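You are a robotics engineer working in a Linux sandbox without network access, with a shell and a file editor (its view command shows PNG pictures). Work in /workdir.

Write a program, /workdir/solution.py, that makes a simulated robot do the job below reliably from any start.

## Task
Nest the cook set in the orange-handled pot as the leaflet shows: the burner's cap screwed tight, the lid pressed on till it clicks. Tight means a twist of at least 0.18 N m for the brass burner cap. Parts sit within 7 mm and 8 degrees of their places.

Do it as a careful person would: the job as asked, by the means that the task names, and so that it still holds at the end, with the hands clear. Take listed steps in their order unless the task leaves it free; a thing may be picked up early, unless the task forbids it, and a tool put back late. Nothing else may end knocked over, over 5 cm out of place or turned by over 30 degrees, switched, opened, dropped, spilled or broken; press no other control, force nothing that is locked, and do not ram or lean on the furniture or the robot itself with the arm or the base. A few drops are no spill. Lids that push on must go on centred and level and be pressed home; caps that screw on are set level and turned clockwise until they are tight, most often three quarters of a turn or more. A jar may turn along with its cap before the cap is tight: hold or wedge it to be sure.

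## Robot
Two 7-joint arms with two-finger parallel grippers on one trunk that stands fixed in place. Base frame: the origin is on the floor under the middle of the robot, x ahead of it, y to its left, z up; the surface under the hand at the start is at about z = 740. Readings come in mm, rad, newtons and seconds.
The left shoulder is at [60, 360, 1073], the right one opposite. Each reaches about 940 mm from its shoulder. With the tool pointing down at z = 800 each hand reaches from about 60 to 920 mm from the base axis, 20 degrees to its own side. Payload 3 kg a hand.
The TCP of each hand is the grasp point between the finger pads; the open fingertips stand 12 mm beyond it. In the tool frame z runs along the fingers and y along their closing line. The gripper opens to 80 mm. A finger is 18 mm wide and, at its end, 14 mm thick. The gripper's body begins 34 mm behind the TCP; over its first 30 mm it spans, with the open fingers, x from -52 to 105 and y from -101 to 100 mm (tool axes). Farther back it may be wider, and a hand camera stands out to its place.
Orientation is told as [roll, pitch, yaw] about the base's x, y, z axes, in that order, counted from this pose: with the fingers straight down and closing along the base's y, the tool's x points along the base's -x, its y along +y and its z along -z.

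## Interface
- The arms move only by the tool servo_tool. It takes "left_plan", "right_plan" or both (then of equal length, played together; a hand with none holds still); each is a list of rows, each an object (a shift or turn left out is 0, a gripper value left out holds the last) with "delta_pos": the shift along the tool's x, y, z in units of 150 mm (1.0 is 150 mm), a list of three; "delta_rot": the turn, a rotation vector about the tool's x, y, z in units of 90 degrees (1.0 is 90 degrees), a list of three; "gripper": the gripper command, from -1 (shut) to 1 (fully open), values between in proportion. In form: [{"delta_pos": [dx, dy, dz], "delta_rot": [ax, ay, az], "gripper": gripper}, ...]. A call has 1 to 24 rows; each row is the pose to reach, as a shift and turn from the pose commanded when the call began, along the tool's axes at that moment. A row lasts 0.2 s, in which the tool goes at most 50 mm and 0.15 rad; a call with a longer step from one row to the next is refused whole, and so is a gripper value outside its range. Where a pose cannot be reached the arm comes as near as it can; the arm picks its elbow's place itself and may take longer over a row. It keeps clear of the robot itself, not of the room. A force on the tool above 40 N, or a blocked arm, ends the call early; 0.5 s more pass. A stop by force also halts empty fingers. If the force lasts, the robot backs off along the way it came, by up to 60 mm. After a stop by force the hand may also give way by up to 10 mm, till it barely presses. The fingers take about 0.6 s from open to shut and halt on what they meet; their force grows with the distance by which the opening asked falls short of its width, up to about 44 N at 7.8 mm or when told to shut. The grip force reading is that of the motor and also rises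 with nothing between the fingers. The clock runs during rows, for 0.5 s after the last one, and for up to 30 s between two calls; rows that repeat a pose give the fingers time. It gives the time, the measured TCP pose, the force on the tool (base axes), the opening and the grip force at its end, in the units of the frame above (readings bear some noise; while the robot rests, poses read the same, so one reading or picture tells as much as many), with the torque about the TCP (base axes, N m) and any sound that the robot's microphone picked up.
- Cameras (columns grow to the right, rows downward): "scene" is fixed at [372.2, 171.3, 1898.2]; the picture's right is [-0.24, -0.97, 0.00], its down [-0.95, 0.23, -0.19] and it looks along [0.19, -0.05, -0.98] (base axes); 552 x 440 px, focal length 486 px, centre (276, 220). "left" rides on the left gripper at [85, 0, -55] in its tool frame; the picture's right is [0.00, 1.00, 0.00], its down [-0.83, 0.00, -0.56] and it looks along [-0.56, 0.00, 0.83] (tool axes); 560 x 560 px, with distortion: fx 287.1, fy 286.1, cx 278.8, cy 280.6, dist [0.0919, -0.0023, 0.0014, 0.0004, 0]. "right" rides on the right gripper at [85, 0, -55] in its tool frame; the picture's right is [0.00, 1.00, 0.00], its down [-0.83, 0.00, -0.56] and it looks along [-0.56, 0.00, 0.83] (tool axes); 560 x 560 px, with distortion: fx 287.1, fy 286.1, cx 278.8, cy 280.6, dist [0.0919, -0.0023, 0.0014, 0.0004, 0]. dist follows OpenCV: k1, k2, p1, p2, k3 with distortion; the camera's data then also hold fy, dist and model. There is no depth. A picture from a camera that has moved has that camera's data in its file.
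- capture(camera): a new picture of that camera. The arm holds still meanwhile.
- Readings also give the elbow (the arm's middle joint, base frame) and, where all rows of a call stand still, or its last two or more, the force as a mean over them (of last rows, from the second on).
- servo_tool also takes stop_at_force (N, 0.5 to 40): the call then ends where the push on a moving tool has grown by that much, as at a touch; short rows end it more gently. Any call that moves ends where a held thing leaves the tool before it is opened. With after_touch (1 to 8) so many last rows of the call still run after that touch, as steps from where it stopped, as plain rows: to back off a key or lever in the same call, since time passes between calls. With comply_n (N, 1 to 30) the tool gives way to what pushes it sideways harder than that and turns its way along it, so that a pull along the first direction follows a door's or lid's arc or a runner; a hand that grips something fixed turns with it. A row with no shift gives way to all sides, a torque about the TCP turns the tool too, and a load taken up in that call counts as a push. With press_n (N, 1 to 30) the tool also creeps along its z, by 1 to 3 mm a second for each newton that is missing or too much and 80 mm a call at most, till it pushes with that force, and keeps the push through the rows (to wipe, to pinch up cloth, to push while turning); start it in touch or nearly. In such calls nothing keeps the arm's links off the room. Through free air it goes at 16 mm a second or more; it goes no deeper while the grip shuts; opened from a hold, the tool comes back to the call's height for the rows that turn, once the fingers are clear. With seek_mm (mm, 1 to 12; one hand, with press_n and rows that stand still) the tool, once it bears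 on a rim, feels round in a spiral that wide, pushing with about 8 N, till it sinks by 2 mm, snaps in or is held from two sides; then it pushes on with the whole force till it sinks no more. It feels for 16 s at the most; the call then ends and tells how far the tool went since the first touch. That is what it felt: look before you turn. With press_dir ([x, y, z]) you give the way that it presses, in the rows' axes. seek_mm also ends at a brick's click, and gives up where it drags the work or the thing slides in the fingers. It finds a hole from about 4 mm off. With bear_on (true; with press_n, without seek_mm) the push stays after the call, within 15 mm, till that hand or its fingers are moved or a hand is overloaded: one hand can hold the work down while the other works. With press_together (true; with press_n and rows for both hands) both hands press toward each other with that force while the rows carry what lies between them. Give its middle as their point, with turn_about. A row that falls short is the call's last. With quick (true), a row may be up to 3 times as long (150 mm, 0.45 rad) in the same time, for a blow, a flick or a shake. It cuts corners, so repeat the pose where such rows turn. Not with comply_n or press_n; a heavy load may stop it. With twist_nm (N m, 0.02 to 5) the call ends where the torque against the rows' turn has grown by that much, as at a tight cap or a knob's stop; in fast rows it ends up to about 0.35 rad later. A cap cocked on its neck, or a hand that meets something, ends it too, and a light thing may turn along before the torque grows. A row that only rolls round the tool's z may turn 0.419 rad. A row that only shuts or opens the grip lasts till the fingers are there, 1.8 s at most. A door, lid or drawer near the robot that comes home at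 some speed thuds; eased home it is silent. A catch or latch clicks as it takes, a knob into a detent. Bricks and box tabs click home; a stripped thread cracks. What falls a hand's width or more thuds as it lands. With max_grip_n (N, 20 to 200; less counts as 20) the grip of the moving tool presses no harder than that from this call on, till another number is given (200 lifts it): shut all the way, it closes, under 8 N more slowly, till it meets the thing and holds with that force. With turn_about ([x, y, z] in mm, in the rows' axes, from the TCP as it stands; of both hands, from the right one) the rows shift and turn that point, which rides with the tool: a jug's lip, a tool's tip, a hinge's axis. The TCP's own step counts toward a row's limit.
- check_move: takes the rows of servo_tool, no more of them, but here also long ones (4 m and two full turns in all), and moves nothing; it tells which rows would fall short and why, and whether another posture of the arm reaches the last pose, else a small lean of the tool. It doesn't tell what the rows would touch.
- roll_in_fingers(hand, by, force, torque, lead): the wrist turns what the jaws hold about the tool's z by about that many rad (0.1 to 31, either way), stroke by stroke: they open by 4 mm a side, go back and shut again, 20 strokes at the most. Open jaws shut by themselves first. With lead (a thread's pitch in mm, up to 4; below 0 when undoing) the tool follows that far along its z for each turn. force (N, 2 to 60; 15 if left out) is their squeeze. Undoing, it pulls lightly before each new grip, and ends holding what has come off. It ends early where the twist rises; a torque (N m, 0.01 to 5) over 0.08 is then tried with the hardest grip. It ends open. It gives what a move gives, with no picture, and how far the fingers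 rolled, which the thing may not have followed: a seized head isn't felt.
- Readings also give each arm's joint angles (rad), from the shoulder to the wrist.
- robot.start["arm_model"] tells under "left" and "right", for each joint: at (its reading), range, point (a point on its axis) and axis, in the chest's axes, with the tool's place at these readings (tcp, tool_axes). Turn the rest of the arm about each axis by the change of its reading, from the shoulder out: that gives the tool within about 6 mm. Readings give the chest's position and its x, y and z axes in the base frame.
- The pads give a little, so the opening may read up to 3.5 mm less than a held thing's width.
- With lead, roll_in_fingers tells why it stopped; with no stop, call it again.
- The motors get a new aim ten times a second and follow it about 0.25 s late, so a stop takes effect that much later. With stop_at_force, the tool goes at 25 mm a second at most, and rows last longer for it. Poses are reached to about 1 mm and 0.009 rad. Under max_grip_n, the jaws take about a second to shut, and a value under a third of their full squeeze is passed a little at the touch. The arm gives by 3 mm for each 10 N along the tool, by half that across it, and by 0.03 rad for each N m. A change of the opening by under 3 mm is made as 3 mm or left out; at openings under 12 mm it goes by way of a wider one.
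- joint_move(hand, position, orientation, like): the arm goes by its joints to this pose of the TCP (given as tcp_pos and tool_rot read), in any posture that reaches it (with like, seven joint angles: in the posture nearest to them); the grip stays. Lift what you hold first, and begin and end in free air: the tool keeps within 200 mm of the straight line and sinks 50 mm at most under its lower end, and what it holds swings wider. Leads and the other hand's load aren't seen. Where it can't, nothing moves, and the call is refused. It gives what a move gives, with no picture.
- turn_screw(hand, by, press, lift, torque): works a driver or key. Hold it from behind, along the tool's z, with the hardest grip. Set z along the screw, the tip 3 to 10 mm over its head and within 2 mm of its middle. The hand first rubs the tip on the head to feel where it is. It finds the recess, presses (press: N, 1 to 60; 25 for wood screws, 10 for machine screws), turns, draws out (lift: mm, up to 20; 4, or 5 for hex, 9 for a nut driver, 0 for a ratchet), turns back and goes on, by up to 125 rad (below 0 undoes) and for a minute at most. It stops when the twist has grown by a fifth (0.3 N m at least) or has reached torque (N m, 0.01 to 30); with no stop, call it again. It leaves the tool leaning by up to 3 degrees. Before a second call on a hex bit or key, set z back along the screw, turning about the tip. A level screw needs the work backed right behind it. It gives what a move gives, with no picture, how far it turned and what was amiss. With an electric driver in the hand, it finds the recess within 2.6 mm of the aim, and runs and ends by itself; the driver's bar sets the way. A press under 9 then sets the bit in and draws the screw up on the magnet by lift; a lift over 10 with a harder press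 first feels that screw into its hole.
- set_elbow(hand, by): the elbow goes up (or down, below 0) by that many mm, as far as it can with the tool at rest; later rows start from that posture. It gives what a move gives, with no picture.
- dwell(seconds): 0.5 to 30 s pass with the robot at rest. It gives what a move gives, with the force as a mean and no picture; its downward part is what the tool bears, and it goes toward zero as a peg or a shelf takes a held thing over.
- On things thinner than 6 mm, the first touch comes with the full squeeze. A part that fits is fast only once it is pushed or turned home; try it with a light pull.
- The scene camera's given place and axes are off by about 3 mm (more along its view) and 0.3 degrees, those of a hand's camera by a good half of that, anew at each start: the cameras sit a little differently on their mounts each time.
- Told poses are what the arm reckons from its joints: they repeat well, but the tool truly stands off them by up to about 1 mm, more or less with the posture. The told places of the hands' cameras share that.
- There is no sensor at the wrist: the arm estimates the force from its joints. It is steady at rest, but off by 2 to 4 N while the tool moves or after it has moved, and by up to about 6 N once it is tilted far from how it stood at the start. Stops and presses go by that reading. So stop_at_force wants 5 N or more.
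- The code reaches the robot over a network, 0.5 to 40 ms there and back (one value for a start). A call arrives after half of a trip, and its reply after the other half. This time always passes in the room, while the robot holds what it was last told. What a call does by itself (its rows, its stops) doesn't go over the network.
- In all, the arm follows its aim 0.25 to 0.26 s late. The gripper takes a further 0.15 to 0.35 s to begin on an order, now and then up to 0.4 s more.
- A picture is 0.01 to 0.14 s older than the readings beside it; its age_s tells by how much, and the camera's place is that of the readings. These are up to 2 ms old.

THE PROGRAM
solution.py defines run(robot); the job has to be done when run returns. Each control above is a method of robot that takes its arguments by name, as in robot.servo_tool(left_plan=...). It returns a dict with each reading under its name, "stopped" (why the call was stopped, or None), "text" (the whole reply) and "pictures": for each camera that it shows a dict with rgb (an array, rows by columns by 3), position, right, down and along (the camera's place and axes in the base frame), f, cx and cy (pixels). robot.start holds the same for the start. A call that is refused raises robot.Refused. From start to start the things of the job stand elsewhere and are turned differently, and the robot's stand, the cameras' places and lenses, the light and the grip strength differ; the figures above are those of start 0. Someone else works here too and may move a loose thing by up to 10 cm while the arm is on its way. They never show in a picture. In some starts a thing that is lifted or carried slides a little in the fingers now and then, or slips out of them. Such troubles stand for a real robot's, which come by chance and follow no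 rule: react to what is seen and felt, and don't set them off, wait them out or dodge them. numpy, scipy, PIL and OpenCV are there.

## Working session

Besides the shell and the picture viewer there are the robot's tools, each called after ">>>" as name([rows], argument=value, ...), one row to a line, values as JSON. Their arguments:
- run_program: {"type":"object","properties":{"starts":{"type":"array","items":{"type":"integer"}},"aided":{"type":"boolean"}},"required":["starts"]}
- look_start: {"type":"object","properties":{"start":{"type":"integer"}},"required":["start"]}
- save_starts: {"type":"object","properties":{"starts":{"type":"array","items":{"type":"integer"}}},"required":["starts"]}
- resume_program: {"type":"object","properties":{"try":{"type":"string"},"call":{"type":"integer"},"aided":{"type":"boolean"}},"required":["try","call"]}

Start 0 reads:
clock: 0.0
left_tcp_pos: [552.6, 207.4, 1062.3]
left_tool_rot: [0.0, 0.0, 0.0]
left_force: [0.0, 0.0, 0.0]
left_ft_torque: [0.0, 0.0, 0.0]
left_finger_gap: 79.9
left_gripper_force: 0.1
left_joint angles: [0.211, -0.086, 0.089, 2.192, 0.009, 1.033, 0.293]
left_elbow: [112.0, 341.0, 1394.9]
right_tcp_pos: [519.6, -178.3, 1048.2]
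right_tool_rot: [0.0, 0.0, 0.0]
right_force: [0.0, 0.0, 0.0]
right_ft_torque: [0.0, 0.0, 0.0]
right_finger_gap: 79.9
right_gripper_force: 0.0
right_joint angles: [0.265, -0.133, 0.108, 2.285, 0.017, 0.99, 0.363]
right_elbow: [96.1, -341.1, 1397.2]
chest position: [-0.0, 0.2, 1073.0]
chest axes: [[1.0, 0.0, 0.0], [0.0, 1.0, 0.0], [0.0, 0.0, 1.0]]
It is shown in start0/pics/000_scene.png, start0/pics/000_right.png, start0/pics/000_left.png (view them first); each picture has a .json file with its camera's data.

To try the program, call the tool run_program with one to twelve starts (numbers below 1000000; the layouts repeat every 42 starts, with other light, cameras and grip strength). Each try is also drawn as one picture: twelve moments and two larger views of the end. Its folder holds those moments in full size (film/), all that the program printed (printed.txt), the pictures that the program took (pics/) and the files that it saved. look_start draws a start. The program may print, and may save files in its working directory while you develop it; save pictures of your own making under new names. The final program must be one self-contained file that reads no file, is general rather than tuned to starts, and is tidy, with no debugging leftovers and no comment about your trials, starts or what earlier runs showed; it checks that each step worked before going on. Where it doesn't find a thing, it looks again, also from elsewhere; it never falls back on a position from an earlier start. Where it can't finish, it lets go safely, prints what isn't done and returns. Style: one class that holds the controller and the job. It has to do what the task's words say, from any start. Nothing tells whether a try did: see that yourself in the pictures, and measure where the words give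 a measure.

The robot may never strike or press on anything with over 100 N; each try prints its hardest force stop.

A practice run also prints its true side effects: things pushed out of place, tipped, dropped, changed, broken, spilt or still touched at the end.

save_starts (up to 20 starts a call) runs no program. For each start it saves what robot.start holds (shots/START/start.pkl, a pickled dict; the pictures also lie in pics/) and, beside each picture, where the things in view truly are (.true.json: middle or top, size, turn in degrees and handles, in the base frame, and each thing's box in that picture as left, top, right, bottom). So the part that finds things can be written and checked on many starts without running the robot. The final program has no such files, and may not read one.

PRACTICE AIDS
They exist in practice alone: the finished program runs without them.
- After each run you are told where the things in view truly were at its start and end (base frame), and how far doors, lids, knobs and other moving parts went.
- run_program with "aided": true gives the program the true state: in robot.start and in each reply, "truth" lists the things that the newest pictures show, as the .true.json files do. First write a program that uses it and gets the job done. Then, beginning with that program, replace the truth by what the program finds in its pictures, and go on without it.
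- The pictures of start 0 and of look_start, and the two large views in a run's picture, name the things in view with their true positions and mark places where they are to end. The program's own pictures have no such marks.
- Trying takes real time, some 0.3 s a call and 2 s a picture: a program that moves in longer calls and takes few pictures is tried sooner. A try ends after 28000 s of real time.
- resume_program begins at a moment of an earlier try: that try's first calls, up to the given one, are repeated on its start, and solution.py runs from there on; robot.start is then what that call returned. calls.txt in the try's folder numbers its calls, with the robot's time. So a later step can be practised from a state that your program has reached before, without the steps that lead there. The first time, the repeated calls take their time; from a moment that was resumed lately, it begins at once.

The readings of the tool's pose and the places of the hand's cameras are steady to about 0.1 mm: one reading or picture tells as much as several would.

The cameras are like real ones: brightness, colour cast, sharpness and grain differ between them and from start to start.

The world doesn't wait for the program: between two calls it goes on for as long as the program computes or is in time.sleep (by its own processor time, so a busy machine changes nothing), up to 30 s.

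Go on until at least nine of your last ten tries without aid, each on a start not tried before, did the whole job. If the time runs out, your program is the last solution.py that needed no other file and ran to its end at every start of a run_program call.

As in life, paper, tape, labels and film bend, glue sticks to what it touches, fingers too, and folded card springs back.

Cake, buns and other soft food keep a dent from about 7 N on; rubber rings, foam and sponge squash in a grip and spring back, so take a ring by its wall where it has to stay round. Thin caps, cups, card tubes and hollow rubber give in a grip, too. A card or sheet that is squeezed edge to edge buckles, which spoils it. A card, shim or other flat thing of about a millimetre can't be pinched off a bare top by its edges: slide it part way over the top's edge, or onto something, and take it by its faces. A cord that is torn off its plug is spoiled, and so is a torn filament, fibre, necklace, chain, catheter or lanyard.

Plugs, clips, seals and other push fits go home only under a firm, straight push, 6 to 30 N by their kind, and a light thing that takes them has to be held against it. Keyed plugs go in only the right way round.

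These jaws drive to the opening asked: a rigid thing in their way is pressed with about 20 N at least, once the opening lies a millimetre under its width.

```bash
cd /workdir; ls -laR . | head -50; cat start0/pics/*.json
```

```text
.:
total 16
drwxr-xr-x  4 agent agent 4096 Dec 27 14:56 .
drwxr-xr-x 22 root  root  4096 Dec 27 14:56 ..
drwxr-xr-x  2 agent agent 4096 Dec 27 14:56 pics
drwxr-xr-x  3 agent agent 4096 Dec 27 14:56 start0

./pics:
total 8
drwxr-xr-x 2 agent agent 4096 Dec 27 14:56 .
drwxr-xr-x 4 agent agent 4096 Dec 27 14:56 ..

./start0:
total 12
drwxr-xr-x 3 agent agent 4096 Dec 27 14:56 .
drwxr-xr-x 4 agent agent 4096 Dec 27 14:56 ..
drwxr-xr-x 2 agent agent 4096 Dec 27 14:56 pics

./start0/pics:
total 1188
drwxr-xr-x 2 agent agent   4096 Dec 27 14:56 .
drwxr-xr-x 3 agent agent   4096 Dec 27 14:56 ..
-rw-r--r-- 1 agent agent    269 Jan  1  1970 000_left.json
-rw-r--r-- 1 agent agent 365378 Jan  1  1970 000_left.png
-rw-r--r-- 1 agent agent    267 Jan  1  1970 000_right.json
-rw-r--r-- 1 agent agent 456392 Jan  1  1970 000_right.png
-rw-r--r-- 1 agent agent    197 Jan  1  1970 000_scene.json
-rw-r--r-- 1 agent agent 368218 Jan  1  1970 000_scene.png
{"position": [466.4, 207.1, 1116.0], "right": [0.0007, 1.0, 0.0004], "down": [0.8268, -0.0008, 0.5624], "along": [0.5624, -0.0, -0.8268], "f": 287.1, "cx": 278.8, "cy": 280.6, "fy": 286.1, "dist": [0.0919, -0.0023, 0.0014, 0.0004, 0], "model": "radial", "age_s": 0.038}{"position": [434.8, -178.4, 1103.0], "right": [0.0, 1.0, 0.0007], "down": [0.827, -0.0004, 0.5621], "along": [0.5621, 0.0005, -0.827], "f": 287.1, "cx": 278.8, "cy": 280.6, "fy": 286.1, "dist": [0.0919, -0.0023, 0.0014, 0.0004, 0], "model": "radial", "age_s": 0.021}{"position": [372.2, 171.3, 1898.2], "right": [-0.2367, -0.9716, 0.0], "down": [-0.9537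, 0.2324, -0.1907], "along": [0.1852, -0.0451, -0.9817], "f": 486.2, "cx": 276.0, "cy": 220.0, "age_s": 0.125}
```

View /workdir/start0/pics/000_scene.png

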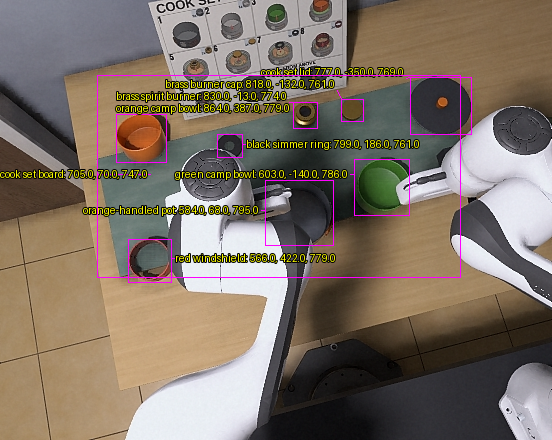

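View /workdir/start0/pics/000_right.png

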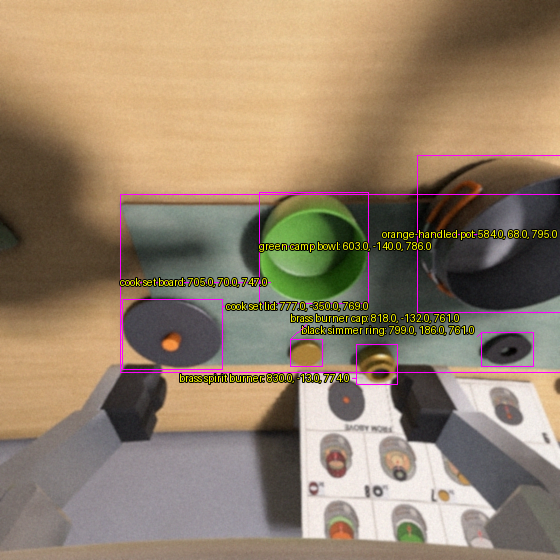

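View /workdir/start0/pics/000_left.png

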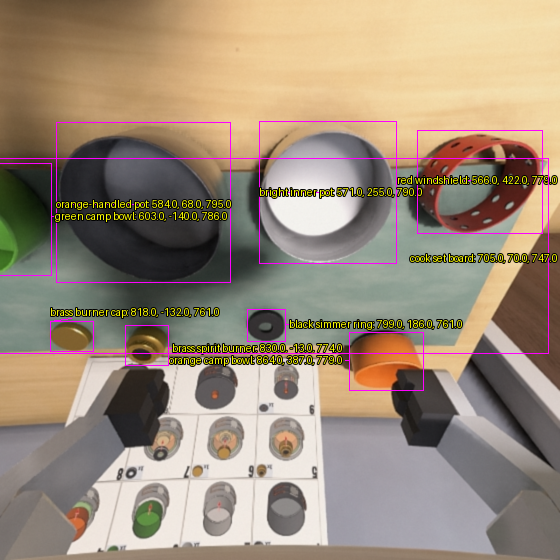

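>>> save_starts(starts=[0,1,2,3,4,5,6,7,8,9,10,11,12,13,14,15,16,17,18,19])

```text
shots/0: start.pkl, pics/000_scene.true.json, pics/000_right.true.json, pics/000_left.true.json
shots/1: start.pkl, pics/000_scene.true.json, pics/000_right.true.json, pics/000_left.true.json
shots/2: start.pkl, pics/000_scene.true.json, pics/000_right.true.json, pics/000_left.true.json
shots/3: start.pkl, pics/000_scene.true.json, pics/000_right.true.json, pics/000_left.true.json
shots/4: start.pkl, pics/000_scene.true.json, pics/000_right.true.json, pics/000_left.true.json
shots/5: start.pkl, pics/000_scene.true.json, pics/000_right.true.json, pics/000_left.true.json
shots/6: start.pkl, pics/000_scene.true.json, pics/000_right.true.json, pics/000_left.true.json
shots/7: start.pkl, pics/000_scene.true.json, pics/000_right.true.json, pics/000_left.true.json
shots/8: start.pkl, pics/000_scene.true.json, pics/000_right.true.json, pics/000_left.true.json
shots/9: start.pkl, pics/000_scene.true.json, pics/000_right.true.json, pics/000_left.true.json
shots/10: start.pkl, pics/000_scene.true.json, pics/000_right.true.json, pics/000_left.true.json
shots/11: start.pkl, pics/000_scene.true.json, pics/000_right.true.json, pics/000_left.true.json
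shots/12: start.pkl, pics/000_scene.true.json, pics/000_right.true.json, pics/000_left.true.json
shots/13: start.pkl, pics/000_scene.true.json, pics/000_right.true.json, pics/000_left.true.json
shots/14: start.pkl, pics/000_scene.true.json, pics/000_right.true.json, pics/000_left.true.json
shots/15: start.pkl, pics/000_scene.true.json, pics/000_right.true.json, pics/000_left.true.json
shots/16: start.pkl, pics/000_scene.true.json, pics/000_right.true.json, pics/000_left.true.json
shots/17: start.pkl, pics/000_scene.true.json, pics/000_right.true.json, pics/000_left.true.json
shots/18: start.pkl, pics/000_scene.true.json, pics/000_right.true.json, pics/000_left.true.json
shots/19: start.pkl, pics/000_scene.true.json, pics/000_right.true.json, pics/000_left.true.json
```

```bash
cd /workdir; ls -R shots | head -40; cat shots/0/pics/*scene.true.json; nproc; free -g; python3 -c "import cv2,scipy,numpy,sys;print(cv2.__version__,scipy.__version__,numpy.__version__,sys.version)"; pip list 2>/dev/null
```

```text
shots:
0
1
10
11
12
13
14
15
16
17
18
19
2
3
4
5
6
7
8
9

shots/0:
pics
start.pkl

shots/0/pics:
000_left.json
000_left.png
000_left.true.json
000_right.json
000_right.png
000_right.true.json
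000_scene.json
000_scene.png
000_scene.true.json

shots/1:
pics
start.pkl
{"time_s": 0.0, "things": [{"name": "orange-handled pot", "centre": [584.0, 68.0, 795.0], "size": [150.0, 157.0, 80.0], "yaw": 16.0, "tilt": 0, "foot_top_z": [755.0, 835.0], "box": [265, 180, 333, 245]}, {"name": "bright inner pot", "centre": [571.0, 255.0, 790.0], "size": [136.0, 136.0, 69.0], "yaw": -96.0, "tilt": 0, "foot_top_z": [755.0, 824.0]}, {"name": "green camp bowl", "centre": [603.0, -140.0, 786.0], "size": [122.0, 122.0, 61.0], "yaw": -173.0, "tilt": 0, "foot_top_z": [755.0, 816.0], "box": [354, 159, 409, 215]}, {"name": "orange camp bowl", "centre": [864.0, 387.0, 779.0], "size": [108.0, 108.0, 53.0], "yaw": 21.0, "tilt": 16, "foot_top_z": [735.0, 823.0], "box": [116, 114, 166, 162]}, {"name": "brass spirit burner", "centre": [830.0, -13.0, 774.0], "size": [59.0, 59.0, 38.0], "yaw": -143.0, "tilt": 0, "foot_top_z": [755.0, 793.0], "box": [293, 102, 317, 128]}, {"name": "black simmer ring", "centre": [799.0, 186.0, 761.0], "size": [62.0, 62.0, 12.0], "yaw": -89.0, "tilt": 0, "foot_top_z": [755.0, 767.0], "box": [217, 134, 242, 157]}, {"name": "red windshield", "centre": [566.0, 422.0, 779.0], "size": [94.0, 94.0, 48.0], "yaw": 63.0, "tilt": 0, "foot_top_z": [755.0, 803.0], "box": [128, 239, 171, 282]}, {"name": "brass burner cap", "centre": [818.0, -132.0, 761.0], "size": [54.0, 54.0, 13.0], "yaw": -154.0, "tilt": 0, "foot_top_z": [755.0, 768.0], "box": [341, 99, 363, 121]}, {"name": "cook set lid", "centre": [777.0, -350.0, 769.0], "size": [153.0, 153.0, 28.0], "yaw": 80.0, "tilt": 0, "foot_top_z": [755.0, 783.0], "box": [410, 77, 471, 134]}, {"name": "cook set board", "centre": [705.0, 70.0, 747.0], "size": [880.0, 300.0, 15.0], "yaw": -89.0, "tilt": 0, "foot_top_z": [740.0, 755.0], "box":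 [97, 75, 460, 277]}]}2
               total        used        free      shared  buff/cache   available
Mem:               3           0           3           0           0           3
Swap:              0           0           0
4.12.0 1.16.1 2.3.5 3.13.15 (main, Aug  5 2026, 12:25:43) [GCC 15.3.0]
```

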